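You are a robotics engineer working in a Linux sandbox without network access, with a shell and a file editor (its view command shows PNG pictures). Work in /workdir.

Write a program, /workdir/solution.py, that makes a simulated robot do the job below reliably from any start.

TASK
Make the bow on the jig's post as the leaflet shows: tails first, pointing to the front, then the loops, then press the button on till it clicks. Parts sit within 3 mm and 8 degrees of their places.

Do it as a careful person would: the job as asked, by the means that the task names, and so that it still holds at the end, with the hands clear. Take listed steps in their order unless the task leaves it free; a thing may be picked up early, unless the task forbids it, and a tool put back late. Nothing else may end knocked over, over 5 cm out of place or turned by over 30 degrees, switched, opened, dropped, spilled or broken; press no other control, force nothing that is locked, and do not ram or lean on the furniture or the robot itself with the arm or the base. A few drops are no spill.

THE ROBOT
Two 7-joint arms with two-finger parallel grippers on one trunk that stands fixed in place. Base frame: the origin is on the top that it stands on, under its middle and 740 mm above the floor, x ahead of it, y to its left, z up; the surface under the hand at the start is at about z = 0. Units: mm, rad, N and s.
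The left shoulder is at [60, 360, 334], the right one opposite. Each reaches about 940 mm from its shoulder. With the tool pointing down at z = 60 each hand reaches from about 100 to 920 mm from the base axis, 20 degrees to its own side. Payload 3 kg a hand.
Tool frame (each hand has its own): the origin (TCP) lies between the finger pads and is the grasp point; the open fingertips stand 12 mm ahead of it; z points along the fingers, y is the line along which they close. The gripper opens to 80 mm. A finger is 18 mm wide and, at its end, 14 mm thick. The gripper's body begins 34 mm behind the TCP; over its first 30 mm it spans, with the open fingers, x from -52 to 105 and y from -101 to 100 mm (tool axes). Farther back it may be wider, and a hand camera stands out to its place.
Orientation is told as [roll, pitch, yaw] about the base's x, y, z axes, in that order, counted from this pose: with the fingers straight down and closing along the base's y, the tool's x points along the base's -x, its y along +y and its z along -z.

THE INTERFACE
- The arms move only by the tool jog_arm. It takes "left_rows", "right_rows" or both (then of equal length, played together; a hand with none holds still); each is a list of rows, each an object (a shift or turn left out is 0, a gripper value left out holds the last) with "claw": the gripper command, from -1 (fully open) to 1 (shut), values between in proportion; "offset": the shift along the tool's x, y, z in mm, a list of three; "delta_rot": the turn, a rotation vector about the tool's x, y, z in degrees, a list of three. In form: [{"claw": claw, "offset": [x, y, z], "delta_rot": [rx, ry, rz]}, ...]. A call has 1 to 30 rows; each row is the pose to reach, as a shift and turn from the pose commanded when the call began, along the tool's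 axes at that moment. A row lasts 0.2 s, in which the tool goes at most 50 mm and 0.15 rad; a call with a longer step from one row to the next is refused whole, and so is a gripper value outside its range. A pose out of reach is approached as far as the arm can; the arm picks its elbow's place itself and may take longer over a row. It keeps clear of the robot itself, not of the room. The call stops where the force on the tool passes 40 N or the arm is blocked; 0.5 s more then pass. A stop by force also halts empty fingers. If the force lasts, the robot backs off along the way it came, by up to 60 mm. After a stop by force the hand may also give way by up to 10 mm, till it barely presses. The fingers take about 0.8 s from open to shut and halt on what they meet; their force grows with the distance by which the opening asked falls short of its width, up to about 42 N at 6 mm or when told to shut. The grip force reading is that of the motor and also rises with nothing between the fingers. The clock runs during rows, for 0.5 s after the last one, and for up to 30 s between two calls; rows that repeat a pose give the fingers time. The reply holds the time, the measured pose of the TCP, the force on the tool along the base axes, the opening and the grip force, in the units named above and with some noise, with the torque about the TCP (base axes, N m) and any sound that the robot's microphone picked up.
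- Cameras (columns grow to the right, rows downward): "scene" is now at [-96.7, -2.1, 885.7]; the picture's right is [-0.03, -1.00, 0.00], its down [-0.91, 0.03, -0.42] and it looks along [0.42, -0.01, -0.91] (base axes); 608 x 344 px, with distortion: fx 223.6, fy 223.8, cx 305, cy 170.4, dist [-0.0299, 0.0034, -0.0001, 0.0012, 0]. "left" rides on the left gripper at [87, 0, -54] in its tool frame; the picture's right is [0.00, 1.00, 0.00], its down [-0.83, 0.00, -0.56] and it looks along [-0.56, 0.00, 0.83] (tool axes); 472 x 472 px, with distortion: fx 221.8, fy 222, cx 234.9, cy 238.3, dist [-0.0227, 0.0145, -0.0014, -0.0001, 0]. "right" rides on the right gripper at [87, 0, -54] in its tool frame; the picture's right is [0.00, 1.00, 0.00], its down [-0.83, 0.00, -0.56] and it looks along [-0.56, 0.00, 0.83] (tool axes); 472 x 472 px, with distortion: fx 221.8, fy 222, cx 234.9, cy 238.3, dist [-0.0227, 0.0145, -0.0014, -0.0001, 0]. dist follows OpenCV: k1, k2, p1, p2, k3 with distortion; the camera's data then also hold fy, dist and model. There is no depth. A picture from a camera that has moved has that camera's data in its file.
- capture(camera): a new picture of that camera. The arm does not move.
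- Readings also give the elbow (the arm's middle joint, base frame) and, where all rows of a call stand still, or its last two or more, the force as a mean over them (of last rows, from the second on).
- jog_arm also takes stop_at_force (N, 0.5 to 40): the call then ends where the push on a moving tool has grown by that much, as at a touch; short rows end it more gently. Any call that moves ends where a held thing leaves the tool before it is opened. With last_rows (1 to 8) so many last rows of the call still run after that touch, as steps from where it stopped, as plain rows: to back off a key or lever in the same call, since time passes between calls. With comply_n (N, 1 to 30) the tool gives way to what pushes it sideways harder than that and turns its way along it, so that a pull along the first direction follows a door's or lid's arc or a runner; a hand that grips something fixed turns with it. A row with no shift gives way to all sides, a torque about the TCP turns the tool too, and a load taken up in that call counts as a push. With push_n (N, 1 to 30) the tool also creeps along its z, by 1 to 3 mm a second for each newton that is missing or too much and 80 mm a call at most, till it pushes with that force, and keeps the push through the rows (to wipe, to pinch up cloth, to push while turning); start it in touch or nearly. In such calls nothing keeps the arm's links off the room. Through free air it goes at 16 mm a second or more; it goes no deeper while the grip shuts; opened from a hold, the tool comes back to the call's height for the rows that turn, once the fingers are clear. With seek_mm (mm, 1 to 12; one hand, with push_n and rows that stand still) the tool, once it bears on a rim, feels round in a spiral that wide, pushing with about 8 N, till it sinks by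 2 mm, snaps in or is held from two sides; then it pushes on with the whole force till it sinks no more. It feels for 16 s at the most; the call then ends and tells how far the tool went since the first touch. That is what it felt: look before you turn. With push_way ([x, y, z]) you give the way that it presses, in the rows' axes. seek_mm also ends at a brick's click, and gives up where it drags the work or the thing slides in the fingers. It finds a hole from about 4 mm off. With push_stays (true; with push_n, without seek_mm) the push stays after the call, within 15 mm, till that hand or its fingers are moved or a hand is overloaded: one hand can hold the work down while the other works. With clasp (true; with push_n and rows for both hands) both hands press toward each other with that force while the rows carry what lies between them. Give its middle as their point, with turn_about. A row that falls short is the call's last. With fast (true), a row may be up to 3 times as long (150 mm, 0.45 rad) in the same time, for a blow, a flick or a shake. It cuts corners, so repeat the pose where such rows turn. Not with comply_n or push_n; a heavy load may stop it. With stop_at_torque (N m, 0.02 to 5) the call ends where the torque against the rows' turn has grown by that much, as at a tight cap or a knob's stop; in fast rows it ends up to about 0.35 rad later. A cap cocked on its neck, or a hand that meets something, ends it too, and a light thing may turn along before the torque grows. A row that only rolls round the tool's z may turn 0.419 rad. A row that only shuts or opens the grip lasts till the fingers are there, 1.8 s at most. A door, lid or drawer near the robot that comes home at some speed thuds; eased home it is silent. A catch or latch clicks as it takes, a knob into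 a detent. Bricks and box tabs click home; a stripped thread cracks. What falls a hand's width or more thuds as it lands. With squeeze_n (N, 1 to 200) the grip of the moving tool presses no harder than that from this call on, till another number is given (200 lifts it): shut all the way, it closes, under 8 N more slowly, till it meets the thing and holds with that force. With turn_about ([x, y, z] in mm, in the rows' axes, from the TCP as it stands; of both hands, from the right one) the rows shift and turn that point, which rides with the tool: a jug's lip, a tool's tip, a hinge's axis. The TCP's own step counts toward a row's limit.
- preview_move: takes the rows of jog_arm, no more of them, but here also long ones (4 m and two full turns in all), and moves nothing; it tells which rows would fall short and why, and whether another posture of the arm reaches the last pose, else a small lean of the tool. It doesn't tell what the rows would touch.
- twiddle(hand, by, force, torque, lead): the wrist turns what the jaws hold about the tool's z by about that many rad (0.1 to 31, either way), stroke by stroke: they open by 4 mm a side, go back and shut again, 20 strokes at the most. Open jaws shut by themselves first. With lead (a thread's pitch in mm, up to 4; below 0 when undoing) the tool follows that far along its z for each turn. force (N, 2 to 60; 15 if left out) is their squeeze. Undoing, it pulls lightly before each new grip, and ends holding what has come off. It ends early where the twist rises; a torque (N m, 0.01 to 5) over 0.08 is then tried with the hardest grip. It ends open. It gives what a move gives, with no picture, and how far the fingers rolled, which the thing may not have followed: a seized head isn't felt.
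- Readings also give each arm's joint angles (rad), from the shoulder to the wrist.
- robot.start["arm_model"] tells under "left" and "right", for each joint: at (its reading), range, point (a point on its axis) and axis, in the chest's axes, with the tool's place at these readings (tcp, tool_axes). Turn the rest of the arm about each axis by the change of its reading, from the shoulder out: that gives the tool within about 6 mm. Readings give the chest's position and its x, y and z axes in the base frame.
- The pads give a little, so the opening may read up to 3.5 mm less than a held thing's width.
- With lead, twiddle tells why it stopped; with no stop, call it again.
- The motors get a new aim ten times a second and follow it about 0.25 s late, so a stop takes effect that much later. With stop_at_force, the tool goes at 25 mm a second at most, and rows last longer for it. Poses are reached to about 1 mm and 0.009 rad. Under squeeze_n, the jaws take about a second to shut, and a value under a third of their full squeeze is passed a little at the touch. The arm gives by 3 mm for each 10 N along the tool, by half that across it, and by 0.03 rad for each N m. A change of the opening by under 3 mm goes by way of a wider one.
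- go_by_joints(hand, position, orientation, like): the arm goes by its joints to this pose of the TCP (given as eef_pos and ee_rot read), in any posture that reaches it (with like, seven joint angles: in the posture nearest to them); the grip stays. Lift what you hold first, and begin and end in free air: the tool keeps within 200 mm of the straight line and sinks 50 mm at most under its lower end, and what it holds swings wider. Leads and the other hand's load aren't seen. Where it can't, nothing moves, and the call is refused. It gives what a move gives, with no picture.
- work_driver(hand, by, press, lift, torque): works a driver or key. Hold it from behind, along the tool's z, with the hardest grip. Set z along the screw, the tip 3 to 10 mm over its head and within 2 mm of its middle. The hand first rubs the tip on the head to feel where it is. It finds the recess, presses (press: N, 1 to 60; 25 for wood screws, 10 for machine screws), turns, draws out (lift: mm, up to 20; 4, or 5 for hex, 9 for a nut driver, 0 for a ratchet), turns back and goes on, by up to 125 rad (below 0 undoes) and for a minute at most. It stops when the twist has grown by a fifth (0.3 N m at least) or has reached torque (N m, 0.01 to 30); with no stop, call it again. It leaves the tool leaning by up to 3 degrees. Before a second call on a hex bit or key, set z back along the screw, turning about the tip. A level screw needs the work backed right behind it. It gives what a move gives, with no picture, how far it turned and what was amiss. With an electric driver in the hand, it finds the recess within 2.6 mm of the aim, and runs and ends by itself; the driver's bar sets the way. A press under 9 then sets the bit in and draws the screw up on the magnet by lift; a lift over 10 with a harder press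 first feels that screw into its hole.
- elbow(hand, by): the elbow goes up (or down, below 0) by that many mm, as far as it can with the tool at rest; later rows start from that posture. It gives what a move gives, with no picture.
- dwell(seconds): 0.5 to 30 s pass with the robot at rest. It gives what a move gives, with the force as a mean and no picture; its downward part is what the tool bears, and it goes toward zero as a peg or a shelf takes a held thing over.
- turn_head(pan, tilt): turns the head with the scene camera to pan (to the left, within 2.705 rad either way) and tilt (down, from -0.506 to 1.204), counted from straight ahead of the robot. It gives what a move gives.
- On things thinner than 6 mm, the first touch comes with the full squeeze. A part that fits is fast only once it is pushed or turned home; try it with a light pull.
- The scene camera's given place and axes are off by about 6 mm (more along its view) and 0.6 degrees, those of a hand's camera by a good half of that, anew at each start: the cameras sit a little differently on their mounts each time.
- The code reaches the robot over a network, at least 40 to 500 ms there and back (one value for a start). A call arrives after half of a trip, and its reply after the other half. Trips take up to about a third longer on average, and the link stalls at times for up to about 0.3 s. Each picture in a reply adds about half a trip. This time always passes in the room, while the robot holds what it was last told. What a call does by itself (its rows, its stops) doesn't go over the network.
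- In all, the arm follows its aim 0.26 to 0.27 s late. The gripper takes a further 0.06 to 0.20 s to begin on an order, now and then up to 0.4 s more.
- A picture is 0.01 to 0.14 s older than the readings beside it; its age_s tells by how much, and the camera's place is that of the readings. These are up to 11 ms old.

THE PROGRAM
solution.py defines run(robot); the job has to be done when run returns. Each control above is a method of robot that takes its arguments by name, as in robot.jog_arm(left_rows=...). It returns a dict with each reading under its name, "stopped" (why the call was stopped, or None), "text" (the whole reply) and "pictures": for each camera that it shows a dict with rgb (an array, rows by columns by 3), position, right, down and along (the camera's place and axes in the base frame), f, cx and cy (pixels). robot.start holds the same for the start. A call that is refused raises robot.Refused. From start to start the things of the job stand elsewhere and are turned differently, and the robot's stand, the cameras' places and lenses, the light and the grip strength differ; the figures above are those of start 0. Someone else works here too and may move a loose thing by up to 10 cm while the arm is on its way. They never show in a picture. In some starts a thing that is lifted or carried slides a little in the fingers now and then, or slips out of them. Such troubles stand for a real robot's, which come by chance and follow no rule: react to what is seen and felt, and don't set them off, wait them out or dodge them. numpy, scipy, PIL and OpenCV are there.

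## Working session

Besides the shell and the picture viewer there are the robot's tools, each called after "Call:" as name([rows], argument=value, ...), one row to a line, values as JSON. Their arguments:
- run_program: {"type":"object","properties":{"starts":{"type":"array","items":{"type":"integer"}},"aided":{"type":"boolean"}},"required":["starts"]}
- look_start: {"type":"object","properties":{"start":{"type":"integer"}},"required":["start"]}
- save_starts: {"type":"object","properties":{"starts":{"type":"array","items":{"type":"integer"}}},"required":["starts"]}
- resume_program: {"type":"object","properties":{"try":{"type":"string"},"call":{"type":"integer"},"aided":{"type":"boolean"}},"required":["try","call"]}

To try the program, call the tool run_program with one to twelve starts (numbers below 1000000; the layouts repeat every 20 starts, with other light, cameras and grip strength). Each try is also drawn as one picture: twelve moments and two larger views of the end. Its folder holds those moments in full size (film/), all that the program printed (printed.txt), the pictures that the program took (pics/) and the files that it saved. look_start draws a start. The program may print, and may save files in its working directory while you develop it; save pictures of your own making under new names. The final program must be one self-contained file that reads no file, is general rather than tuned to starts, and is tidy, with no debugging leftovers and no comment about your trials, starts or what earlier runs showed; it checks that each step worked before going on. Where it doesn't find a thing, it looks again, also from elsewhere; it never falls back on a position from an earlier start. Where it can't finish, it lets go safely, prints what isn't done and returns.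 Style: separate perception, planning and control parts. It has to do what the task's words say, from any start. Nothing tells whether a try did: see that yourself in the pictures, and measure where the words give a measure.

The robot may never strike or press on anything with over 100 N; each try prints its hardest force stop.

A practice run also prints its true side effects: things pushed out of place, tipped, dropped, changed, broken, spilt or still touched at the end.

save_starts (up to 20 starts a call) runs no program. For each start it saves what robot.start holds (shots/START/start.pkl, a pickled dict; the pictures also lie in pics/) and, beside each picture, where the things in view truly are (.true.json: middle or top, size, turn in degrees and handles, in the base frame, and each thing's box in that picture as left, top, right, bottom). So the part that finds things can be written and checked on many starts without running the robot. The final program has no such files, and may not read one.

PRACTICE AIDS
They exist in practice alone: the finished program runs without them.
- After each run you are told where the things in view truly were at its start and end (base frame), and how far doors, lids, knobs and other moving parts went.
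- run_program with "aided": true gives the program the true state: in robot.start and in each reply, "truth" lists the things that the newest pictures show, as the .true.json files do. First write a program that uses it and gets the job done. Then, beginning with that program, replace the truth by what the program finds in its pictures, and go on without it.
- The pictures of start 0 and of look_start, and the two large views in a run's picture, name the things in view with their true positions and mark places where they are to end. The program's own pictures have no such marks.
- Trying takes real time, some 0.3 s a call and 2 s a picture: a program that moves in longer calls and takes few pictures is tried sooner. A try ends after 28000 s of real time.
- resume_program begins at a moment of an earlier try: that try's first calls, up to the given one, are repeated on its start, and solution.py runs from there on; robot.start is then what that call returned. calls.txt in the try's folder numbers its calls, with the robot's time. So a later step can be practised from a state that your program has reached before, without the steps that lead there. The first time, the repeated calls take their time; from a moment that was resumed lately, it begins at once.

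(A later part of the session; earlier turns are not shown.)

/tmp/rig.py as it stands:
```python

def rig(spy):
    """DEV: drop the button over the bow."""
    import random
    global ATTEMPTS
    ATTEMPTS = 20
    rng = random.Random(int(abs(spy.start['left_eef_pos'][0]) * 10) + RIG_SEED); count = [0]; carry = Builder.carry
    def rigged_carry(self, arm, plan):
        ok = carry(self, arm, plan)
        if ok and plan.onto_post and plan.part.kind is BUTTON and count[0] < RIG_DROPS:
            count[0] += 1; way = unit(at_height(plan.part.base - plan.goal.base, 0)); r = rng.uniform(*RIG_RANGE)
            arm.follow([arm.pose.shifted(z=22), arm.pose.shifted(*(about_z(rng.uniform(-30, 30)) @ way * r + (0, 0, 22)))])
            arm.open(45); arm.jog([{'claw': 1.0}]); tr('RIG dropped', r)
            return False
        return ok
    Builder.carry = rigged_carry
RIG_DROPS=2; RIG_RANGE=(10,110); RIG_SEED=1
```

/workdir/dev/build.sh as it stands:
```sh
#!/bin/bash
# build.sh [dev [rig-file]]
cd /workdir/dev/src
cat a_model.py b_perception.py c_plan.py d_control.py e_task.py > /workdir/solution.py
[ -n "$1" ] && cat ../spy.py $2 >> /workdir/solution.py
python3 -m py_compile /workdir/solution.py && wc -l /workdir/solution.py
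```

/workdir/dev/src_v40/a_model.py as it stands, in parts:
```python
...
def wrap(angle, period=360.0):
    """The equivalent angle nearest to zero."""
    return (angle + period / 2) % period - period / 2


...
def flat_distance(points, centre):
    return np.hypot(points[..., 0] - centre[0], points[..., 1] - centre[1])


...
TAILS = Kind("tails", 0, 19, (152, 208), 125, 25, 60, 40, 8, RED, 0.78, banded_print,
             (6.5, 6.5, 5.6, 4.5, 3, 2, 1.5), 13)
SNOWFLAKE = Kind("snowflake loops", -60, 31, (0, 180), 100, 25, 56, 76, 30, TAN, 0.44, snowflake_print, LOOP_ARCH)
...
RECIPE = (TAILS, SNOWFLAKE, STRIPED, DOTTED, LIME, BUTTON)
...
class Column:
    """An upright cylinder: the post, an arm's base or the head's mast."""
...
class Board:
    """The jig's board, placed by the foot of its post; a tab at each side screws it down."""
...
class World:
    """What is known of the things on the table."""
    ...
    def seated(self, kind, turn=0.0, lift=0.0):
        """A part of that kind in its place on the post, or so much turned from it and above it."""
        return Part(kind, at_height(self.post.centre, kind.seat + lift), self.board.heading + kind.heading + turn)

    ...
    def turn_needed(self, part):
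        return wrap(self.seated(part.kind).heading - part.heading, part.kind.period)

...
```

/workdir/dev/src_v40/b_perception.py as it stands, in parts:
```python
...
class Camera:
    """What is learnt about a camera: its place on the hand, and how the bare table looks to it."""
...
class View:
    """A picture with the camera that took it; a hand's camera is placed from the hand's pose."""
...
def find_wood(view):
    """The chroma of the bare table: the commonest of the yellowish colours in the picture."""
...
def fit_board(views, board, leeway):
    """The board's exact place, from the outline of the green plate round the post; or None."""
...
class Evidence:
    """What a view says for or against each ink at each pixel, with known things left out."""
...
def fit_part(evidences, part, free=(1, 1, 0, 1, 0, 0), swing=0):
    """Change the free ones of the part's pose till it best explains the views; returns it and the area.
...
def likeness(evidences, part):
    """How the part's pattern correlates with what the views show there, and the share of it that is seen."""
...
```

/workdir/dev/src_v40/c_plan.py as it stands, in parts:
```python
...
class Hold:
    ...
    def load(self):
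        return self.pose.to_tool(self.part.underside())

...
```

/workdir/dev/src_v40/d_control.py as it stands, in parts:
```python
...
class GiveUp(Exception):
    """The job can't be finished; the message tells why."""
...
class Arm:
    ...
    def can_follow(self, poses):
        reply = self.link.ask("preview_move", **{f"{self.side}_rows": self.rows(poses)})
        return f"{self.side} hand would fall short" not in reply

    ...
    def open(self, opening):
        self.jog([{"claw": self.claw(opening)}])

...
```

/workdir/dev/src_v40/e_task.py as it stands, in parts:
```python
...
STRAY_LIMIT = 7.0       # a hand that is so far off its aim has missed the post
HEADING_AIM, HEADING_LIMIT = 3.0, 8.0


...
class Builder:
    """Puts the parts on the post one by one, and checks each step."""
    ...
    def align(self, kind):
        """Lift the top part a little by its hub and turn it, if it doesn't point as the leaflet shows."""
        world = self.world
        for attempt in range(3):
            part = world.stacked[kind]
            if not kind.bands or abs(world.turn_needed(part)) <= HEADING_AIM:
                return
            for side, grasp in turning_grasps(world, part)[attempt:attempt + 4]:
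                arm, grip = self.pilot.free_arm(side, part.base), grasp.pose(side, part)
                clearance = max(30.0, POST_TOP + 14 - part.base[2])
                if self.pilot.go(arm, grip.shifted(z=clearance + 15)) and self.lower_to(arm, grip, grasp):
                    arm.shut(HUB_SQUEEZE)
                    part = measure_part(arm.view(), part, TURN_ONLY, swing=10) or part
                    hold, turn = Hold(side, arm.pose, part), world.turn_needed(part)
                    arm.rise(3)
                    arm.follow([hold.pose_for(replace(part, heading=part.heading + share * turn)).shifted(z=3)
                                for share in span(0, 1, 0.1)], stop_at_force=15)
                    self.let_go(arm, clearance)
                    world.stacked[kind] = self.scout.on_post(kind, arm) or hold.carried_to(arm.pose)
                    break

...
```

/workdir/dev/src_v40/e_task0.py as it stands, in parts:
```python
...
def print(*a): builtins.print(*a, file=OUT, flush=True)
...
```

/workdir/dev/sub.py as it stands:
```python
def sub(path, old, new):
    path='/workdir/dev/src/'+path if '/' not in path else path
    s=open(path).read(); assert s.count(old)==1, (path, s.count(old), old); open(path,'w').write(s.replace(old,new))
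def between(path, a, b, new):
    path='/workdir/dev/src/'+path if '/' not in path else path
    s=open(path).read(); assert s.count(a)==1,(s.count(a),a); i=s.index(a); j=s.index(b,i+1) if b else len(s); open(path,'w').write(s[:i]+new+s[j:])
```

Call:
run_program(starts=[157,162,163,164,165,166,167,168,169,170,171,173], aided=true)

```text
start 157: the program ran to its end; ended at 327 s after 205 calls; force stops 0; side effects: none; picture: runs/041_start157/film.png
truly, at the start (base frame, mm): banded ribbon tails middle [425.0, 305.0, 6.0], turned -86.0 degrees; snowflake ribbon loops middle [196.0, 218.0, 15.0], turned -103.0 degrees; red striped ribbon loops middle [193.0, -186.0, 15.0], turned -81.0 degrees; dotted ribbon loops middle [319.0, -273.0, 15.0], turned -98.0 degrees; small lime ribbon loops middle [448.0, -236.0, 20.0], turned -88.0 degrees; red bow button middle [410.0, -396.0, 17.0], turned 83.0 degrees; bow leaflet middle [637.0, 17.0, 133.0], turned -86.0 degrees; green bow back middle [360.0, 20.0, 51.0], turned -90.0 degrees
truly, at the end (base frame, mm): banded ribbon tails middle [304.0, 20.0, 25.0], turned -90.0 degrees; snowflake ribbon loops middle [359.0, 20.0, 46.0], turned -61.0 degrees; red striped ribbon loops middle [359.0, 20.0, 58.0], turned -120.0 degrees; dotted ribbon loops middle [359.0, 20.0, 70.0], turned -180.0 degrees; small lime ribbon loops middle [360.0, 20.0, 87.0], turned -90.0 degrees; red bow button middle [360.0, 20.0, 96.0], turned 128.0 degrees
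The bow is made.
true turns [0, -1, 0, 0, 0] calls 205

start 162: the program ran to its end; ended at 266 s after 184 calls; force stops 0; side effects: none; picture: runs/041_start162/film.png
truly, at the start (base frame, mm): banded ribbon tails middle [535.0, 641.0, 6.0], turned -132.0 degrees; red striped ribbon loops middle [159.0, 114.0, 15.0], turned -55.0 degrees; dotted ribbon loops middle [324.0, -4.0, 15.0], turned -82.0 degrees; small lime ribbon loops middle [454.0, 50.0, 20.0], turned -109.0 degrees; red bow button middle [585.0, -38.0, 17.0], turned -26.0 degrees; bow leaflet middle [620.0, 236.0, 133.0], turned -91.0 degrees; green bow back middle [360.0, 320.0, 51.0], turned -90.0 degrees
truly, at the end (base frame, mm): banded ribbon tails middle [305.0, 321.0, 25.0], turned -90.0 degrees; snowflake ribbon loops middle [360.0, 320.0, 46.0], turned 120.0 degrees; red striped ribbon loops middle [360.0, 321.0, 58.0], turned 60.0 degrees; dotted ribbon loops middle [360.0, 321.0, 70.0], turned -1.0 degrees; small lime ribbon loops middle [359.0, 320.0, 87.0], turned -91.0 degrees; red bow button middle [360.0, 320.0, 96.0], turned -27.0 degrees
The bow is made.
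true turns [0, 0, 0, -1, -1] calls 184

start 163: the program ran to its end; ended at 358 s after 263 calls; force stops 0; side effects: none; picture: runs/041_start163/film.png
truly, at the start (base frame, mm): banded ribbon tails middle [354.0, 328.0, 6.0], turned -88.0 degrees; snowflake ribbon loops middle [200.0, 334.0, 15.0], turned -109.0 degrees; red striped ribbon loops middle [147.0, -199.0, 15.0], turned -67.0 degrees; dotted ribbon loops middle [280.0, -248.0, 15.0], turned -104.0 degrees; small lime ribbon loops middle [402.0, -194.0, 20.0], turned -81.0 degrees; red bow button middle [373.0, -309.0, 17.0], turned 132.0 degrees; bow leaflet middle [583.0, 96.0, 133.0], turned -89.0 degrees; green bow back middle [310.0, 20.0, 51.0], turned -90.0 degrees
truly, at the end (base frame, mm): banded ribbon tails middle [254.0, 20.0, 25.0], turned -90.0 degrees; snowflake ribbon loops middle [310.0, 20.0, 46.0], turned 121.0 degrees; red striped ribbon loops middle [310.0, 20.0, 58.0], turned 60.0 degrees; dotted ribbon loops middle [309.0, 19.0, 70.0], turned 179.0 degrees; small lime ribbon loops middle [309.0, 19.0, 87.0], turned -91.0 degrees; red bow button middle [310.0, 20.0, 96.0], turned 167.0 degrees; bow leaflet middle [583.0, 96.0, 133.0], turned -89.0 degrees
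The bow is made.
true turns [0, 1, 0, -1, -1] calls 263 slip recover !go !go !go

start 164: the program ran to its end; ended at 243 s after 160 calls; force stops 0; side effects: none; picture: runs/041_start164/film.png
truly, at the start (base frame, mm): banded ribbon tails middle [480.0, 415.0, 6.0], turned -97.0 degrees; snowflake ribbon loops middle [252.0, 423.0, 15.0], turned 89.0 degrees; red striped ribbon loops middle [154.0, -74.0, 15.0], turned -111.0 degrees; dotted ribbon loops middle [346.0, -196.0, 15.0], turned -94.0 degrees; small lime ribbon loops middle [443.0, -132.0, 20.0], turned -79.0 degrees; red bow button middle [463.0, -243.0, 17.0], turned -106.0 degrees; bow leaflet middle [602.0, 74.0, 133.0], turned -87.0 degrees; green bow back middle [360.0, 120.0, 51.0], turned -90.0 degrees
truly, at the end (base frame, mm): banded ribbon tails middle [305.0, 120.0, 25.0], turned -89.0 degrees; snowflake ribbon loops middle [359.0, 120.0, 46.0], turned -60.0 degrees; red striped ribbon loops middle [359.0, 120.0, 58.0], turned -119.0 degrees; dotted ribbon loops middle [359.0, 120.0, 70.0], turned -180.0 degrees; small lime ribbon loops middle [359.0, 120.0, 87.0], turned -90.0 degrees; red bow button middle [360.0, 120.0, 96.0], turned -106.0 degrees
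The bow is made.
true turns [1, 0, 1, 0, 0] calls 160 STOP seek

start 165: the program ran to its end; ended at 253 s after 164 calls; force stops 0; side effects: none; picture: runs/041_start165/film.png
truly, at the start (base frame, mm): banded ribbon tails middle [466.0, 407.0, 6.0], turned -80.0 degrees; snowflake ribbon loops middle [232.0, 345.0, 15.0], turned 64.0 degrees; red striped ribbon loops middle [220.0, -193.0, 15.0], turned 59.0 degrees; dotted ribbon loops middle [368.0, -145.0, 15.0], turned -112.0 degrees; small lime ribbon loops middle [489.0, -141.0, 20.0], turned -118.0 degrees; red bow button middle [537.0, -265.0, 17.0], turned -139.0 degrees; bow leaflet middle [651.0, 85.0, 133.0], turned -91.0 degrees; green bow back middle [360.0, 120.0, 51.0], turned -90.0 degrees
truly, at the end (base frame, mm): banded ribbon tails middle [305.0, 119.0, 25.0], turned -90.0 degrees; snowflake ribbon loops middle [360.0, 119.0, 46.0], turned -60.0 degrees; red striped ribbon loops middle [360.0, 119.0, 58.0], turned 60.0 degrees; dotted ribbon loops middle [361.0, 120.0, 70.0], turned -180.0 degrees; small lime ribbon loops middle [360.0, 120.0, 87.0], turned -90.0 degrees; red bow button middle [360.0, 120.0, 96.0], turned -138.0 degrees
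The bow is made.
true turns [0, 0, 0, 0, 0] calls 164 untwist

start 166: the program ran to its end; ended at 254 s after 188 calls; force stops 0; side effects: none; picture: runs/041_start166/film.png
truly, at the start (base frame, mm): banded ribbon tails middle [414.0, 426.0, 6.0], turned 119.0 degrees; snowflake ribbon loops middle [226.0, 459.0, 15.0], turned -75.0 degrees; red striped ribbon loops middle [120.0, -117.0, 15.0], turned -107.0 degrees; dotted ribbon loops middle [306.0, -190.0, 15.0], turned -105.0 degrees; small lime ribbon loops middle [403.0, -125.0, 20.0], turned 99.0 degrees; red bow button middle [515.0, -162.0, 17.0], turned -84.0 degrees; bow leaflet middle [601.0, 90.0, 133.0], turned -89.0 degrees
truly, at the end (base frame, mm): banded ribbon tails middle [255.0, 121.0, 25.0], turned -92.0 degrees; snowflake ribbon loops middle [310.0, 120.0, 46.0], turned 121.0 degrees; red striped ribbon loops middle [310.0, 121.0, 58.0], turned -121.0 degrees; dotted ribbon loops middle [310.0, 120.0, 70.0], turned -1.0 degrees; small lime ribbon loops middle [310.0, 120.0, 87.0], turned 89.0 degrees; red bow button middle [310.0, 120.0, 96.0], turned 81.0 degrees
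The bow is made.
true turns [-2, 1, -1, -1, -1] calls 188

start 167: the program ran to its end; ended at 292 s after 201 calls; force stops 0; side effects: none; picture: runs/041_start167/film.png
truly, at the start (base frame, mm): banded ribbon tails middle [435.0, 380.0, 6.0], turned -90.0 degrees; snowflake ribbon loops middle [243.0, 405.0, 15.0], turned -87.0 degrees; red striped ribbon loops middle [135.0, -134.0, 15.0], turned 92.0 degrees; dotted ribbon loops middle [267.0, -193.0, 15.0], turned -102.0 degrees; small lime ribbon loops middle [516.0, -157.0, 20.0], turned -23.0 degrees; red bow button middle [456.0, -240.0, 17.0], turned -83.0 degrees; bow leaflet middle [616.0, 150.0, 133.0], turned -89.0 degrees; green bow back middle [360.0, 120.0, 51.0], turned -90.0 degrees
truly, at the end (base frame, mm): banded ribbon tails middle [304.0, 120.0, 25.0], turned -90.0 degrees; snowflake ribbon loops middle [360.0, 120.0, 46.0], turned 120.0 degrees; red striped ribbon loops middle [360.0, 120.0, 58.0], turned 60.0 degrees; dotted ribbon loops middle [361.0, 120.0, 70.0], turned 180.0 degrees; small lime ribbon loops middle [360.0, 120.0, 87.0], turned 90.0 degrees; red bow button middle [360.0, 120.0, 96.0], turned -82.0 degrees
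The bow is made.
true turns [0, 0, 0, 0, 0] calls 201 untwist

start 168: the program ran to its end; ended at 254 s after 195 calls; force stops 0; side effects: none; picture: runs/041_start168/film.png
truly, at the start (base frame, mm): banded ribbon tails middle [451.0, 266.0, 6.0], turned -112.0 degrees; snowflake ribbon loops middle [257.0, 307.0, 15.0], turned 98.0 degrees; red striped ribbon loops middle [217.0, -300.0, 15.0], turned -69.0 degrees; dotted ribbon loops middle [354.0, -309.0, 15.0], turned -88.0 degrees; small lime ribbon loops middle [433.0, -291.0, 20.0], turned -81.0 degrees; red bow button middle [513.0, -283.0, 17.0], turned -28.0 degrees; bow leaflet middle [660.0, -50.0, 133.0], turned -90.0 degrees; green bow back middle [360.0, -30.0, 51.0], turned -90.0 degrees
truly, at the end (base frame, mm): banded ribbon tails middle [305.0, -30.0, 25.0], turned -89.0 degrees; snowflake ribbon loops middle [360.0, -30.0, 46.0], turned 120.0 degrees; red striped ribbon loops middle [360.0, -30.0, 58.0], turned -120.0 degrees; dotted ribbon loops middle [360.0, -30.0, 70.0], turned 180.0 degrees; small lime ribbon loops middle [360.0, -30.0, 87.0], turned -90.0 degrees; red bow button middle [360.0, -30.0, 96.0], turned 2.0 degrees
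The bow is made.
true turns [1, 0, 0, 0, 0] calls 195

start 169: the program ran to its end; ended at 290 s after 185 calls; force stops 0; side effects: none; picture: runs/041_start169/film.png
truly, at the start (base frame, mm): banded ribbon tails middle [444.0, 309.0, 6.0], turned -87.0 degrees; snowflake ribbon loops middle [256.0, 319.0, 15.0], turned -111.0 degrees; red striped ribbon loops middle [256.0, -233.0, 15.0], turned -106.0 degrees; dotted ribbon loops middle [375.0, -307.0, 15.0], turned -91.0 degrees; small lime ribbon loops middle [457.0, -231.0, 20.0], turned -110.0 degrees; red bow button middle [546.0, -275.0, 17.0], turned -9.0 degrees; bow leaflet middle [634.0, -16.0, 133.0], turned -88.0 degrees; green bow back middle [360.0, 20.0, 51.0], turned -90.0 degrees
truly, at the end (base frame, mm): banded ribbon tails middle [304.0, 20.0, 25.0], turned -90.0 degrees; snowflake ribbon loops middle [359.0, 20.0, 46.0], turned 121.0 degrees; red striped ribbon loops middle [360.0, 20.0, 58.0], turned -120.0 degrees; dotted ribbon loops middle [359.0, 21.0, 70.0], turned 0.0 degrees; small lime ribbon loops middle [360.0, 21.0, 87.0], turned -90.0 degrees; red bow button middle [360.0, 20.0, 96.0], turned -9.0 degrees
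The bow is made.
true turns [0, 1, 0, 0, 0] calls 185 untwist

start 170: the program ran to its end; ended at 221 s after 175 calls; force stops 0; side effects: none; picture: runs/041_start170/film.png
truly, at the start (base frame, mm): banded ribbon tails middle [461.0, 483.0, 6.0], turned -101.0 degrees; snowflake ribbon loops middle [212.0, 430.0, 15.0], turned -63.0 degrees; red striped ribbon loops middle [212.0, -182.0, 15.0], turned -95.0 degrees; dotted ribbon loops middle [306.0, -195.0, 15.0], turned -82.0 degrees; small lime ribbon loops middle [470.0, -163.0, 20.0], turned -104.0 degrees; red bow button middle [390.0, -276.0, 17.0], turned -68.0 degrees; bow leaflet middle [642.0, 108.0, 133.0], turned -92.0 degrees; green bow back middle [360.0, 120.0, 51.0], turned -90.0 degrees
truly, at the end (base frame, mm): banded ribbon tails middle [304.0, 119.0, 25.0], turned -89.0 degrees; snowflake ribbon loops middle [359.0, 119.0, 46.0], turned -61.0 degrees; red striped ribbon loops middle [359.0, 120.0, 58.0], turned -120.0 degrees; dotted ribbon loops middle [360.0, 120.0, 70.0], turned -180.0 degrees; small lime ribbon loops middle [360.0, 119.0, 87.0], turned -90.0 degrees; red bow button middle [360.0, 120.0, 96.0], turned -52.0 degrees
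The bow is made.
true turns [1, -1, 0, 0, 0] calls 175

start 171: the program ran to its end; ended at 254 s after 189 calls; force stops 0; side effects: none; picture: runs/041_start171/film.png
truly, at the start (base frame, mm): banded ribbon tails middle [454.0, 638.0, 6.0], turned -37.0 degrees; snowflake ribbon loops middle [195.0, 572.0, 15.0], turned -106.0 degrees; red striped ribbon loops middle [211.0, 51.0, 15.0], turned -107.0 degrees; dotted ribbon loops middle [338.0, -11.0, 15.0], turned -112.0 degrees; small lime ribbon loops middle [438.0, 99.0, 20.0], turned -91.0 degrees; red bow button middle [443.0, 1.0, 17.0], turned 0.0 degrees; bow leaflet middle [625.0, 287.0, 133.0], turned -97.0 degrees; green bow back middle [360.0, 320.0, 51.0], turned -90.0 degrees
truly, at the end (base frame, mm): banded ribbon tails middle [305.0, 320.0, 25.0], turned -90.0 degrees; snowflake ribbon loops middle [360.0, 321.0, 46.0], turned 120.0 degrees; red striped ribbon loops middle [360.0, 320.0, 58.0], turned 60.0 degrees; dotted ribbon loops middle [360.0, 320.0, 70.0], turned 0.0 degrees; small lime ribbon loops middle [360.0, 320.0, 87.0], turned -90.0 degrees; red bow button middle [360.0, 320.0, 96.0], turned -29.0 degrees
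The bow is made.
true turns [0, 0, 0, 0, 0] calls 189

start 173: the program ran to its end; ended at 305 s after 177 calls; force stops 0; side effects: none; picture: runs/041_start173/film.png
truly, at the start (base frame, mm): banded ribbon tails middle [437.0, 629.0, 6.0], turned -103.0 degrees; red striped ribbon loops middle [195.0, 42.0, 15.0], turned -67.0 degrees; dotted ribbon loops middle [335.0, 33.0, 15.0], turned -90.0 degrees; small lime ribbon loops middle [469.0, 73.0, 20.0], turned -79.0 degrees; red bow button middle [445.0, -92.0, 17.0], turned 139.0 degrees; bow leaflet middle [652.0, 357.0, 133.0], turned -94.0 degrees; green bow back middle [360.0, 320.0, 51.0], turned -90.0 degrees
truly, at the end (base frame, mm): banded ribbon tails middle [305.0, 317.0, 25.0], turned -87.0 degrees; snowflake ribbon loops middle [360.0, 320.0, 46.0], turned 120.0 degrees; red striped ribbon loops middle [360.0, 320.0, 58.0], turned 60.0 degrees; dotted ribbon loops middle [360.0, 321.0, 70.0], turned 0.0 degrees; small lime ribbon loops middle [360.0, 321.0, 87.0], turned -89.0 degrees; red bow button middle [360.0, 320.0, 96.0], turned 109.0 degrees
The bow is made.
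true turns [3, 0, 0, 0, 1] calls 177 STOP seek
```

```bash
cd /workdir; awk '/> add\(tail/,/> add\(snow/' runs/041_start173/trace.txt | cut -c1-190 | grep -v "^ *pic"; echo; grep -B12 -A8 SEEK runs/041_start164/trace.txt | cut -c1-220 | grep -v "^ *pic"; echo; grep -E "on_post -> tail" runs/03[2-7]*/trace.txt runs/041*/trace.txt | sed -E 's/runs.([0-9]+)_start([0-9]+).*\] h(-?[0-9]+) ERR\[(.*)\].*/\2 h\3 [\4]/' | awk '{printf "%s | ", $0; if (NR%4==0) print ""}'
```

```text
 > add(tail) call 16
   > approach(tail[490.5 615.2   0. ] h346) call 16
     > hover(Plan(left 0/30 w22 SHIFT tail[490.5 615.2   0. ] h316 c6)) call 16
     < hover -> True 
     > recheck(left tail[490.5 615.2   0. ] h346) call 18
       = find_parts([tail]) -> {tail[490.4 615.8   0. ] h346 ERR[-1.2 -0.6  0.  -0.7] tilt0} 
     < recheck -> tail[490.4 615.8   0. ] h346 ERR[-1.2 -0.6  0.  -0.7] tilt0 
   < approach -> Plan(left 0/30 w22 SHIFT tail[490.5 615.2   0. ] h316 c6) 
   > lower_to(left Pose[491. 616.  17. -14.  30.   0.]) call 20
     = feel_down(left Pose[491. 616.  17. -14.  30.   0.] 4) -> 0.2 
   < lower_to -> True 
   > take(left Plan(left 0/30 w22 SHIFT tail[490.5 615.2   0. ] h316 c6)) call 25
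     = measure_part(tail[490.3 615.6   0. ] h346) -> tail[490.6 615.1   0. ] h346 ERR[-1.  -1.3  0.  -0.7] tilt0 
   < take -> True 
   > carry(left Plan(left 0/30 w22 SHIFT tail[490.5 615.2   0. ] h316 c6)) call 27
   < carry -> True 
   > put_down(left tail[490.5 615.2   0. ] h316) call 30
     = feel_down(left Pose[491. 615.  18. -44.  30.  -0.] 4 3) -> -0.5 
   < put_down -> True 
   > approach(tail[490.5 615.2   0. ] h-44) call 34
     > hover(Plan(left -10/35 w22 post tail[360.  320.5  19. ] h0 c11)) call 34
     < hover -> True 
     > recheck(left tail[490.5 615.2   0. ] h-44) call 36
       = find_parts([tail]) -> {tail[491.2 615.9   0. ] h-44 ERR[-0.8  0.1  0.  -0.5] tilt0} 
     < recheck -> tail[491.2 615.9   0. ] h-44 ERR[-0.8  0.1  0.  -0.5] tilt0 
   < approach -> Plan(left -10/35 w22 post tail[360.  320.5  19. ] h0 c11) 
   > lower_to(left Pose[492. 614.  17. -54.  35.   0.]) call 38
     = feel_down(left Pose[492. 614.  17. -54.  35.   0.] 4) -> 1.2 
   < lower_to -> True 
   > take(left Plan(left -10/35 w22 post tail[360.  320.5  19. ] h0 c11)) call 43
     = measure_part(tail[491.3 616.   -0. ] h-44) -> tail[491.2 616.1  -0. ] h-44 ERR[-0.8  0.3 -0.  -0.5] tilt0 
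   < take -> True 
   > carry(left Plan(left -10/35 w22 post tail[360.  320.5  19. ] h0 c11)) call 45
   < carry -> True 
   > seat(left Plan(left -10/35 w22 post tail[360.  320.5  19. ] h0 c11)) call 48
     > review_hold(left) call 48
       = measure_part(tail[357.7 320.2  99.8] h-0) -> tail[357.9 320.   99.8] h-0 ERR[-0.1  0.   0.8 -0.2] tilt0 
     > thread(left Pose[362. 320.  37. -10.  35.   0.] Plan(left -10/35 w22 post tail[360.  320.5  19. ] h0 c11)) call 50
       = feel_down(left Pose[362. 320.  37. -10.  35.   0.] 6 3) -> 58.2 
          force [-0.2, -0.3, 1.1] off [ 1.2  0.7 58.2] [-0.08, 0.138, 0.209, 2.601, -0.052, 1.012, 0.014] stopped in row 9 (left hand): the force on the tool changed 
       = feel_down(left Pose[362. 320.  37. -10.  35.   0.] 10 2) -> 57.9 
          force [0.5, -0.9, -0.1] off [ 1.2  0.5 57.9] [-0.08, 0.14, 0.209, 2.601, -0.052, 1.011, 0.014] stopped in row 3 (left hand): the force on the tool changed 
       STOP 53 stopped in row 1 (left hand): it sank and bears again, or is held from two sides; the commanded pose is now the measured one
       SEEK time_s: 93.7 left_eef_pos: [362.7, 318.2, 36.9] left_ee_rot: [0.008, 0.613, -0.159] left_wrist_force: [-0.4, 1.5, 1.4] left_mean force: [-0.78, -0.66, 3.84] left_ft_torque: [0.0,
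       = feel_down(left Pose[363. 318.  37. -10.  35.   0.] 10 2) -> -0.1 
     < thread -> True 
     > on_post(tail left) call 57
       = measure_part(tail[360.  320.5  19. ] h0 180.0) -> tail[360.  320.5  19. ] h3 ERR[-1.   1.5  0.   0.6] tilt1 
     < on_post -> tail[360.  320.5  19. ] h3 ERR[-1.   1.5  0.   0.6] tilt1 
   < seat -> True 
   > align(tail) call 58
 > add(snow) call 58

     = measure_part(butt[ 462.8 -243.5    0. ] h90) -> butt[ 462.5 -243.5    0. ] h90 ERR[-0.5 -0.5  0.  -0. ] tilt0 
   < take -> True 
   > carry(right Plan(right 0/15 w24 post butt[360.1 119.6  79.5] h90 c1)) call 140
   < carry -> True 
   > seat(right Plan(right 0/15 w24 post butt[360.1 119.6  79.5] h90 c1)) call 143
     > thread(right Pose[360. 120. 104.  90.  15.   0.] Plan(right 0/15 w24 post butt[360.1 119.6  79.5] h90 c1)) call 146
       = feel_down(right Pose[360. 120. 104.  90.  15.   0.] 3.5 3) -> 11.7 
          force [-0.9, 0.6, 0.8] off [-0.2  2.1 11.7] [0.766, 0.499, 0.298, 1.955, -0.333, 0.967, -0.309] stopped in row 4 (right hand): the force on the tool changed
       = feel_down(right Pose[360. 120. 104.  90.  15.   0.] 10 2) -> 11.6 
          force [0.2, 0.5, 1.7] off [ 0.1  2.3 11.6] [0.766, 0.501, 0.298, 1.951, -0.33, 0.969, -0.304] stopped in row 4 (right hand): the force on the tool changed
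       STOP 149 stopped in row 1 (right hand): it sank and bears again, or is held from two sides; the commanded pose is now the measured one
       ['heard: snap']
       SEEK time_s: 224.7 left_eef_pos: [405.7, 520.1, 341.4] left_ee_rot: [0.001, -0.002, 0.431] left_wrist_force: [0.3, -0.4, -0.3] left_mean force: [0.15, -0.07, -0.01] left_ft_torque: [0.0, 0.0, 0.0] left_grip_width:
       = feel_down(right Pose[360. 120. 104.  90.  15.   0.] 10 2) -> 0.1 
     < thread -> True 
     > press_home(right) call 150
     < press_home -> True 
   < seat -> True 
   > align(butt) call 153
 > review_bow() call 153

42 h-0 [-1.   1.3  0.   0.7] | 45 h0 [-0.9  0.8  0.   0.5] | 47 h0 [-0.9  1.1  0.   0.2] | 49 h0 [-0.8  0.7  0.   0.4] | 
52 h0 [-1.7 -0.2  0.   0. ] | 58 h0 [-1.3  0.9  0.   0.3] | 45 h-0 [-1.  -0.2  0.  -0.5] | 58 h-0 [-0.4 -0.1  0.  -0.3] | 
102 h1 [-1.4  0.   0.   0.7] | 110 h0 [-1.3 -0.5  0.   0.4] | 111 h0 [0.1 0.6 0.  0.4] | 112 h0 [-0.3 -0.   0.   0.4] | 
114 h0 [ 0.  -0.   0.   0.3] | 115 h-0 [-0.8  1.1  0.   0.7] | 116 h-1 [-0.7 -1.4  0.  -0.6] | 117 h1 [-0.5  0.1  0.  -0.3] | 
118 h1 [-0.6  0.1  0.   0.1] | 119 h-0 [-0.   0.3  0.  -0. ] | 122 h-0 [-0.6  0.1  0.  -0.3] | 140 h-1 [-0.9 -0.7  0.  -1.7] | 
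141 h1 [-1.1  0.1  0.   0.6] | 142 h-0 [-1.  -0.1  0.  -0.1] | 143 h0 [ 0.1 -0.4  0.   0.1] | 144 h1 [-0.7  0.6  0.   1.2] | 
145 h-0 [-1.  -0.1  0.  -0. ] | 146 h-0 [-0.9 -0.1  0.  -0.2] | 147 h-0 [-1.  -0.5  0.  -0.3] | 148 h0 [-0.5  0.   0.   0. ] | 
149 h1 [-0.6 -0.1  0.   0.2] | 150 h1 [-0.3  0.6  0.   1. ] | 151 h1 [-0.2 -0.9  0.  -0.3] | 157 h-0 [-0.7 -0.2  0.  -0.2] | 
162 h-0 [-0.9  0.3  0.  -0.4] | 163 h-0 [-0.8 -0.4  0.  -0.5] | 164 h0 [-1.9 -0.4  0.   0.1] | 165 h0 [-1.   1.1  0.   0.2] | 
166 h-1 [-0.9  0.1  0.   0.2] | 167 h-1 [-1.3  0.   0.  -0.8] | 168 h0 [-0.7  0.1  0.  -0.8] | 169 h0 [-0.2  0.9  0.   0.4] | 
170 h1 [-0.6  0.9  0.   0.8] | 171 h0 [-1.3  0.1  0.   0.4] | 173 h3 [-1.   1.5  0.   0.6] | 
```

```bash
cd /workdir; cat > /tmp/p157.py <<'EOF'
exec(open('/workdir/dev/data.py').read())
d='/workdir/runs/040_start157/pics/'
w=World(); p=np.array([360.,20,0]); w.board=Board(p,0); w.post=Column(p,4,91)
wood={}
for f in sorted(glob.glob(d+'*.json')):
    if 'scene' in f: continue
    pic=json.load(open(f)); pic['rgb']=cv2.imread(f[:-4]+'png')[...,::-1]; side='left' if 'left' in f else 'right'
    v=View(pic,Camera(None)); n=int(os.path.basename(f)[:3])
    if side not in wood or n<10: wood[side]=find_wood(v)
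    v.camera.wood=wood[side]
    if flat_distance(v.position,p)>200 and n>10: continue
    b=fit_board([v],w.board,10); out=[]
    for k in RECIPE[:5]:
        s,_=fit_part([Evidence(v)],w.seated(k),(1,1,0,1,0,0),6); l=likeness([Evidence(v)],s)
        if l[0]>k.least_likeness-.05 and l[1]>.2: out.append('%s %.1f'%(k.name[:4],wrap(s.heading-k.heading,k.period)))
    print(os.path.basename(f),v.position,b and round(b.heading,1),out)
EOF
timeout 300 python3 /tmp/p157.py; awk '{print $4}' runs/040_start157/calls.txt | tr '\n' ' ' | sed 's/preview_move/p/g; s/jog_arm/j/g; s/capture/C/g'; echo;  awk '{print $4}' runs/041_start157/calls.txt | tr '\n' ' ' | sed 's/preview_move/p/g; s/jog_arm/j/g; s/capture/C/g'
```

```text
000_left.json [428.9 185.  365.2] -0.1 []
000_right.json [ 397.1 -284.3  335.7] None []
008_left.json [364.4 313.1 464.7] -0.5 []
009_right.json [ 401. -265.  464.] 0.4 []
016_left.json [394.7  81.7 192.7] 0.0 []
019_left.json [292.2  56.3 192.5] 0.0 []
042_left.json [331.6   8.2 216. ] None []
053_left.json [333.    8.8 233.6] 0.0 ['tail -0.0']
095_left.json [318.6  48.6 207. ] None ['tail -0.3']
104_left.json [319.8  49.  224.7] 0.4 ['tail -0.3', 'snow 0.5']
122_right.json [340.9 -20.2 204.8] None []
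130_right.json [337.7 -19.8 226.6] -1.1 ['tail 0.3', 'stri 2.2']
147_right.json [307.5  16.7 199.5] -3.6 []
157_right.json [312.8  21.4 217.6] 2.5 ['stri -1.2', 'dott -2.0']
174_right.json [360.5 -35.7 200.6] None []
183_right.json [360.5 -35.2 219.3] None ['dott -2.0', 'lime -0.1']
212_left.json [339.4  20.7 306.4] None ['dott -1.8', 'lime -2.3']
j j p j p j C C p j p j C p j C p j C p j C p j j j j j j C j p j C j j j j j j j j C p j C p j C p j j j j j j j p j j j j j p j C p j j j j j C j p j C j j j j j j j C p j p j C p j j j j C j p j C j j j j j j C p j C p j j j j j j C j p j C j j j j j j j j C p j C p j j j j j j C j p j C j j j j j j j C p j C p j j j j j j C j p j j j j j j j j j p j p j C p j 
j j p j p j C C p j p j C p j C p j C p j p j elbow p j C p j j j j j j C j p j j j j j p j j p j elbow p j C p j j j j j j C j p j C j j j j j j j j C p j C p j j j j j j C j p j C j j j j j j j C p j elbow p j p j C p j j j j j j C j p j C j j j j j j j j C p j C p j j j j j j C j p j C j j j j j j j C p j C p j j j j j j C j p j elbow p j C j j j j j j j C p j C p j j j j j j C j p j j j j j j j j j p j p j C p j elbow p j 
```

```bash
cd /workdir; cat > /tmp/ed3.py <<'EOF'
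exec(open('/workdir/dev/sub.py').read())
sub('e_task.py','''HEADING_AIM, HEADING_LIMIT = 3.0, 8.0
''','''HEADING_LIMIT = 8.0
LOOPS_AIM, TAILS_AIM = 3.0, 1.8     # turns that are let pass; the tails' middle is off the post, so a turn shifts it
''')
sub('e_task.py','''abs(world.turn_needed(part)) <= HEADING_AIM:''','''abs(world.turn_needed(part)) <= (LOOPS_AIM if kind.is_loops else TAILS_AIM):''')
EOF
python3 /tmp/ed3.py; cat > dev/rig_turn.py <<'EOF'
_rh = Builder.review_hold
def _bad(self, arm):
    _rh(self, arm); p = self.hold.part
    if p.kind is TAILS: self.hold = replace(self.hold, part=replace(p, heading=p.heading + 2.8 * (1 if int(p.base[0]) % 2 else -1)))
Builder.review_hold = _bad
_add = Builder.add
def _add2(self, kind):
    if kind not in (TAILS, SNOWFLAKE): raise GiveUp('rig end')
    return _add(self, kind)
Builder.add = _add2
EOF
dev/build.sh dev /workdir/dev/rig_turn.py; python3 dev/lint.py | tail -1 | cut -c1-100; cat dev/rig_topple.py; grep -B3 -A1 '!go\|go(.*False' runs/041_start163/trace.txt | cut -c1-170 | head -40
```

```text
2251 /workdir/solution.py
long lines [2149, 2150, 2160, 2161, 2166, 2174, 2183, 2189, 2192, 2201, 2209, 2213, 2214, 2222, 2227

def rig(spy):
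    """DEV: topple the button several times."""
    import random
    global ATTEMPTS
    ATTEMPTS = 24
    rng = random.Random(int(abs(spy.start['left_eef_pos'][0]) * 10)); count = [0]; carry = Builder.carry
    def rigged_carry(self, arm, plan):
        if plan.onto_post and plan.part.kind is BUTTON and count[0] < RIG_TOPPLES:
            count[0] += 1; arm.rise(HOVER); p = arm.pose
            to = p.tcp + rng.uniform(0, RIG_TOWARDS) * (at_height(self.world.post.centre, p.tcp[2] + 60) - p.tcp)
            for _ in range(8):
                q = Pose(to + (0, 0, 20), p.yaw + rng.uniform(-90, 90), p.lean + (42 if p.lean < 16 else -48))
                if strain(arm.side, q) < 60 and self.pilot.go(arm, q, self.hold.load): break
            arm.open(45); arm.jog([{'claw': 1.0}]); tr('RIG toppled')
            return False
        return carry(self, arm, plan)
    Builder.carry = rigged_carry
    if RIG_ONLY_BUTTON:
        def build(self): self.scout.survey(); self.add(BUTTON)
        Builder.build = build
   < take -> True 
   > carry(left Plan(left 0/40 w22 post tail[310.2  19.6  19. ] h0 c5)) call 53
     STOP 54 stopped in row 4 (left hand): the held thing left the tool; the commanded pose is now the measured one
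     = go(left Pose[314.  20. 117.  -0.  40.   0.]) -> False 
        at Pose[456. 398.  72.  34.  40.   0.] [0.424, 0.51, -0.616, 2.232, 0.539, 1.251, -0.021]
--
       preview:  21: the arm would meet the other arm; short by 6.0 mm and 0.017 rad; no clear posture reaches the last pose from here; 
       preview:  21: the arm would meet the other arm; short by 4.0 mm and 0.0 rad; no clear posture reaches the last pose from here; it
       preview:  21: the arm would meet the other arm; short by 11.0 mm and 0.035 rad; no clear posture reaches the last pose from here;
       = go(left Pose[ 148. -200.   69.  -78.    0.    0.]) -> False 
          at Pose[310.  19. 136. -80.  30.  -0.] [1.251, 0.236, -0.241, 2.297, -0.148, 1.115, -0.29]
--
       preview:  21: the arm would meet the other arm; short by 6.0 mm and 0.017 rad; no clear posture reaches the last pose from here; 
       preview:  21: the arm would meet the other arm; short by 4.0 mm and 0.0 rad; no clear posture reaches the last pose from here; it
       preview:  21: the arm would meet the other arm; short by 3.0 mm and 0.0 rad; no clear posture reaches the last pose from here; it
       = go(left Pose[ 148. -200.   69.  -88.    0.    0.]) -> False 
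          at Pose[310.  19. 136. -80.  30.  -0.] [1.251, 0.236, -0.241, 2.297, -0.148, 1.115, -0.29]
--
       preview:  21: the arm would meet the robot's body; short by 6.0 mm and 0.0 rad; another posture of the arm reaches the last pose)
       preview:  21: the arm would meet the robot's body; short by 9.0 mm and 0.0 rad; another posture of the arm reaches the last pose)
       preview:  21: the arm would meet the robot's body; short by 6.0 mm and 0.0 rad; another posture of the arm reaches the last pose)
       = go(right Pose[ 148. -199.   72.  102.   30.    0.]) -> False 
          at Pose[ 153. -198.   72.  102.   30.    0.] [2.306, -0.243, -1.246, 3.03, -0.782, 0.815, 0.059]
--
   = measure_part(snow[310.2  19.6  31. ] h-60 30 [butt[310.2  19.6  79.5] h90 lime[310.2  19.6  67. ] h89 dott[310.2  19.6  55. ] h-1 stri[310.2  19.6  43. ] h59]) -> sn
   = measure_part(tail[310.2  19.6  19. ] h-0 30 [butt[310.2  19.6  79.5] h90 lime[310.2  19.6  67. ] h89 dott[310.2  19.6  55. ] h-1 stri[310.2  19.6  43. ] h59 snow[310
 > withdraw() call 261
 true turns [0, 1, 0, -1, -1] calls 263 slip recover !go !go !go
```

Call:
run_program(starts=[173,156,166,155], aided=true)

```text
start 173: the program ran to its end; ended at 179 s after 101 calls; force stops 0; side effects: none; picture: runs/042_start173/film.png
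truly, at the start (base frame, mm): banded ribbon tails middle [437.0, 629.0, 6.0], turned -103.0 degrees; red striped ribbon loops middle [195.0, 42.0, 15.0], turned -67.0 degrees; dotted ribbon loops middle [335.0, 33.0, 15.0], turned -90.0 degrees; small lime ribbon loops middle [469.0, 73.0, 20.0], turned -79.0 degrees; red bow button middle [445.0, -92.0, 17.0], turned 139.0 degrees; bow leaflet middle [652.0, 357.0, 133.0], turned -94.0 degrees; green bow back middle [360.0, 320.0, 51.0], turned -90.0 degrees
truly, at the end (base frame, mm): banded ribbon tails middle [305.0, 322.0, 25.0], turned -91.0 degrees; snowflake ribbon loops middle [359.0, 320.0, 46.0], turned 120.0 degrees; red striped ribbon loops middle [195.0, 42.0, 15.0], turned -67.0 degrees; dotted ribbon loops middle [335.0, 33.0, 15.0], turned -90.0 degrees; small lime ribbon loops middle [469.0, 73.0, 20.0], turned -79.0 degrees; red bow button middle [445.0, -92.0, 17.0], turned 139.0 degrees
Stopped: rig end.
Not done: the striped loops: not on the post; the dotted loops: not on the post; the lime loops: not on the post; the button: not on the post.
true turns [-1, 0, 53, -90, 11] calls 101

start 156: the program ran to its end; ended at 167 s after 105 calls; force stops 0; side effects: none; picture: runs/042_start156/film.png
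truly, at the start (base frame, mm): banded ribbon tails middle [501.0, 53.0, 6.0], turned -177.0 degrees; snowflake ribbon loops middle [181.0, -79.0, 15.0], turned 69.0 degrees; red striped ribbon loops middle [205.0, -599.0, 15.0], turned -101.0 degrees; dotted ribbon loops middle [327.0, -557.0, 15.0], turned -106.0 degrees; small lime ribbon loops middle [438.0, -517.0, 20.0], turned -78.0 degrees; red bow button middle [509.0, -652.0, 17.0], turned -21.0 degrees; green bow back middle [360.0, -280.0, 51.0], turned -90.0 degrees; bow leaflet middle [602.0, -328.0, 133.0], turned -91.0 degrees
truly, at the end (base frame, mm): banded ribbon tails middle [304.0, -281.0, 25.0], turned -90.0 degrees; snowflake ribbon loops middle [359.0, -280.0, 46.0], turned -59.0 degrees; red striped ribbon loops middle [205.0, -599.0, 15.0], turned -101.0 degrees; dotted ribbon loops middle [327.0, -557.0, 15.0], turned -106.0 degrees; small lime ribbon loops middle [438.0, -517.0, 20.0], turned -78.0 degrees; red bow button middle [509.0, -652.0, 17.0], turned -21.0 degrees
Stopped: rig end.
Not done: the striped loops: not on the post; the dotted loops: not on the post; the lime loops: not on the post; the button: not on the post.
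true turns [0, 1, 19, 74, 12] calls 105

start 166: the program ran to its end; ended at 150 s after 102 calls; force stops 0; side effects: none; picture: runs/042_start166/film.png
truly, at the start (base frame, mm): banded ribbon tails middle [414.0, 426.0, 6.0], turned 119.0 degrees; snowflake ribbon loops middle [226.0, 459.0, 15.0], turned -75.0 degrees; red striped ribbon loops middle [120.0, -117.0, 15.0], turned -107.0 degrees; dotted ribbon loops middle [306.0, -190.0, 15.0], turned -105.0 degrees; small lime ribbon loops middle [403.0, -125.0, 20.0], turned 99.0 degrees; red bow button middle [515.0, -162.0, 17.0], turned -84.0 degrees; bow leaflet middle [601.0, 90.0, 133.0], turned -89.0 degrees
truly, at the end (base frame, mm): banded ribbon tails middle [255.0, 120.0, 25.0], turned -90.0 degrees; snowflake ribbon loops middle [310.0, 120.0, 46.0], turned 121.0 degrees; red striped ribbon loops middle [120.0, -117.0, 15.0], turned -107.0 degrees; dotted ribbon loops middle [306.0, -190.0, 15.0], turned -105.0 degrees; small lime ribbon loops middle [403.0, -125.0, 20.0], turned 99.0 degrees; red bow button middle [515.0, -162.0, 17.0], turned -84.0 degrees
Stopped: rig end.
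Not done: the striped loops: not on the post; the dotted loops: not on the post; the lime loops: not on the post; the button: not on the post.
true turns [0, 1, 13, 75, 9] calls 102 untwist

start 155: the program ran to its end; ended at 145 s after 100 calls; force stops 0; side effects: none; picture: runs/042_start155/film.png
truly, at the start (base frame, mm): banded ribbon tails middle [443.0, 284.0, 6.0], turned 167.0 degrees; snowflake ribbon loops middle [247.0, 270.0, 15.0], turned -55.0 degrees; red striped ribbon loops middle [228.0, -430.0, 15.0], turned -89.0 degrees; dotted ribbon loops middle [316.0, -358.0, 15.0], turned -89.0 degrees; small lime ribbon loops middle [389.0, -335.0, 20.0], turned -77.0 degrees; red bow button middle [551.0, -420.0, 17.0], turned 73.0 degrees; bow leaflet middle [558.0, -48.0, 133.0], turned -94.0 degrees
truly, at the end (base frame, mm): banded ribbon tails middle [255.0, -80.0, 25.0], turned -89.0 degrees; snowflake ribbon loops middle [310.0, -80.0, 46.0], turned -60.0 degrees; red striped ribbon loops middle [228.0, -430.0, 15.0], turned -89.0 degrees; dotted ribbon loops middle [316.0, -358.0, 15.0], turned -89.0 degrees; small lime ribbon loops middle [389.0, -335.0, 20.0], turned -77.0 degrees; red bow button middle [551.0, -420.0, 17.0], turned 73.0 degrees
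Stopped: rig end.
Not done: the striped loops: not on the post; the dotted loops: not on the post; the lime loops: not on the post; the button: not on the post.
true turns [1, 0, 31, -89, 13] calls 100
```

```bash
cd /workdir; (cat dev/rig_topple.py; echo "RIG_TOPPLES=3; RIG_TOWARDS=0.3; RIG_ONLY_BUTTON=True") > /tmp/rig.py; dev/build.sh dev /tmp/rig.py; df -h /workdir | tail -1; du -sh runs | tail -1
```

```text
2263 /workdir/solution.py
/dev/vda        252G  4.6G   77G   6% /
3.1G	runs
```

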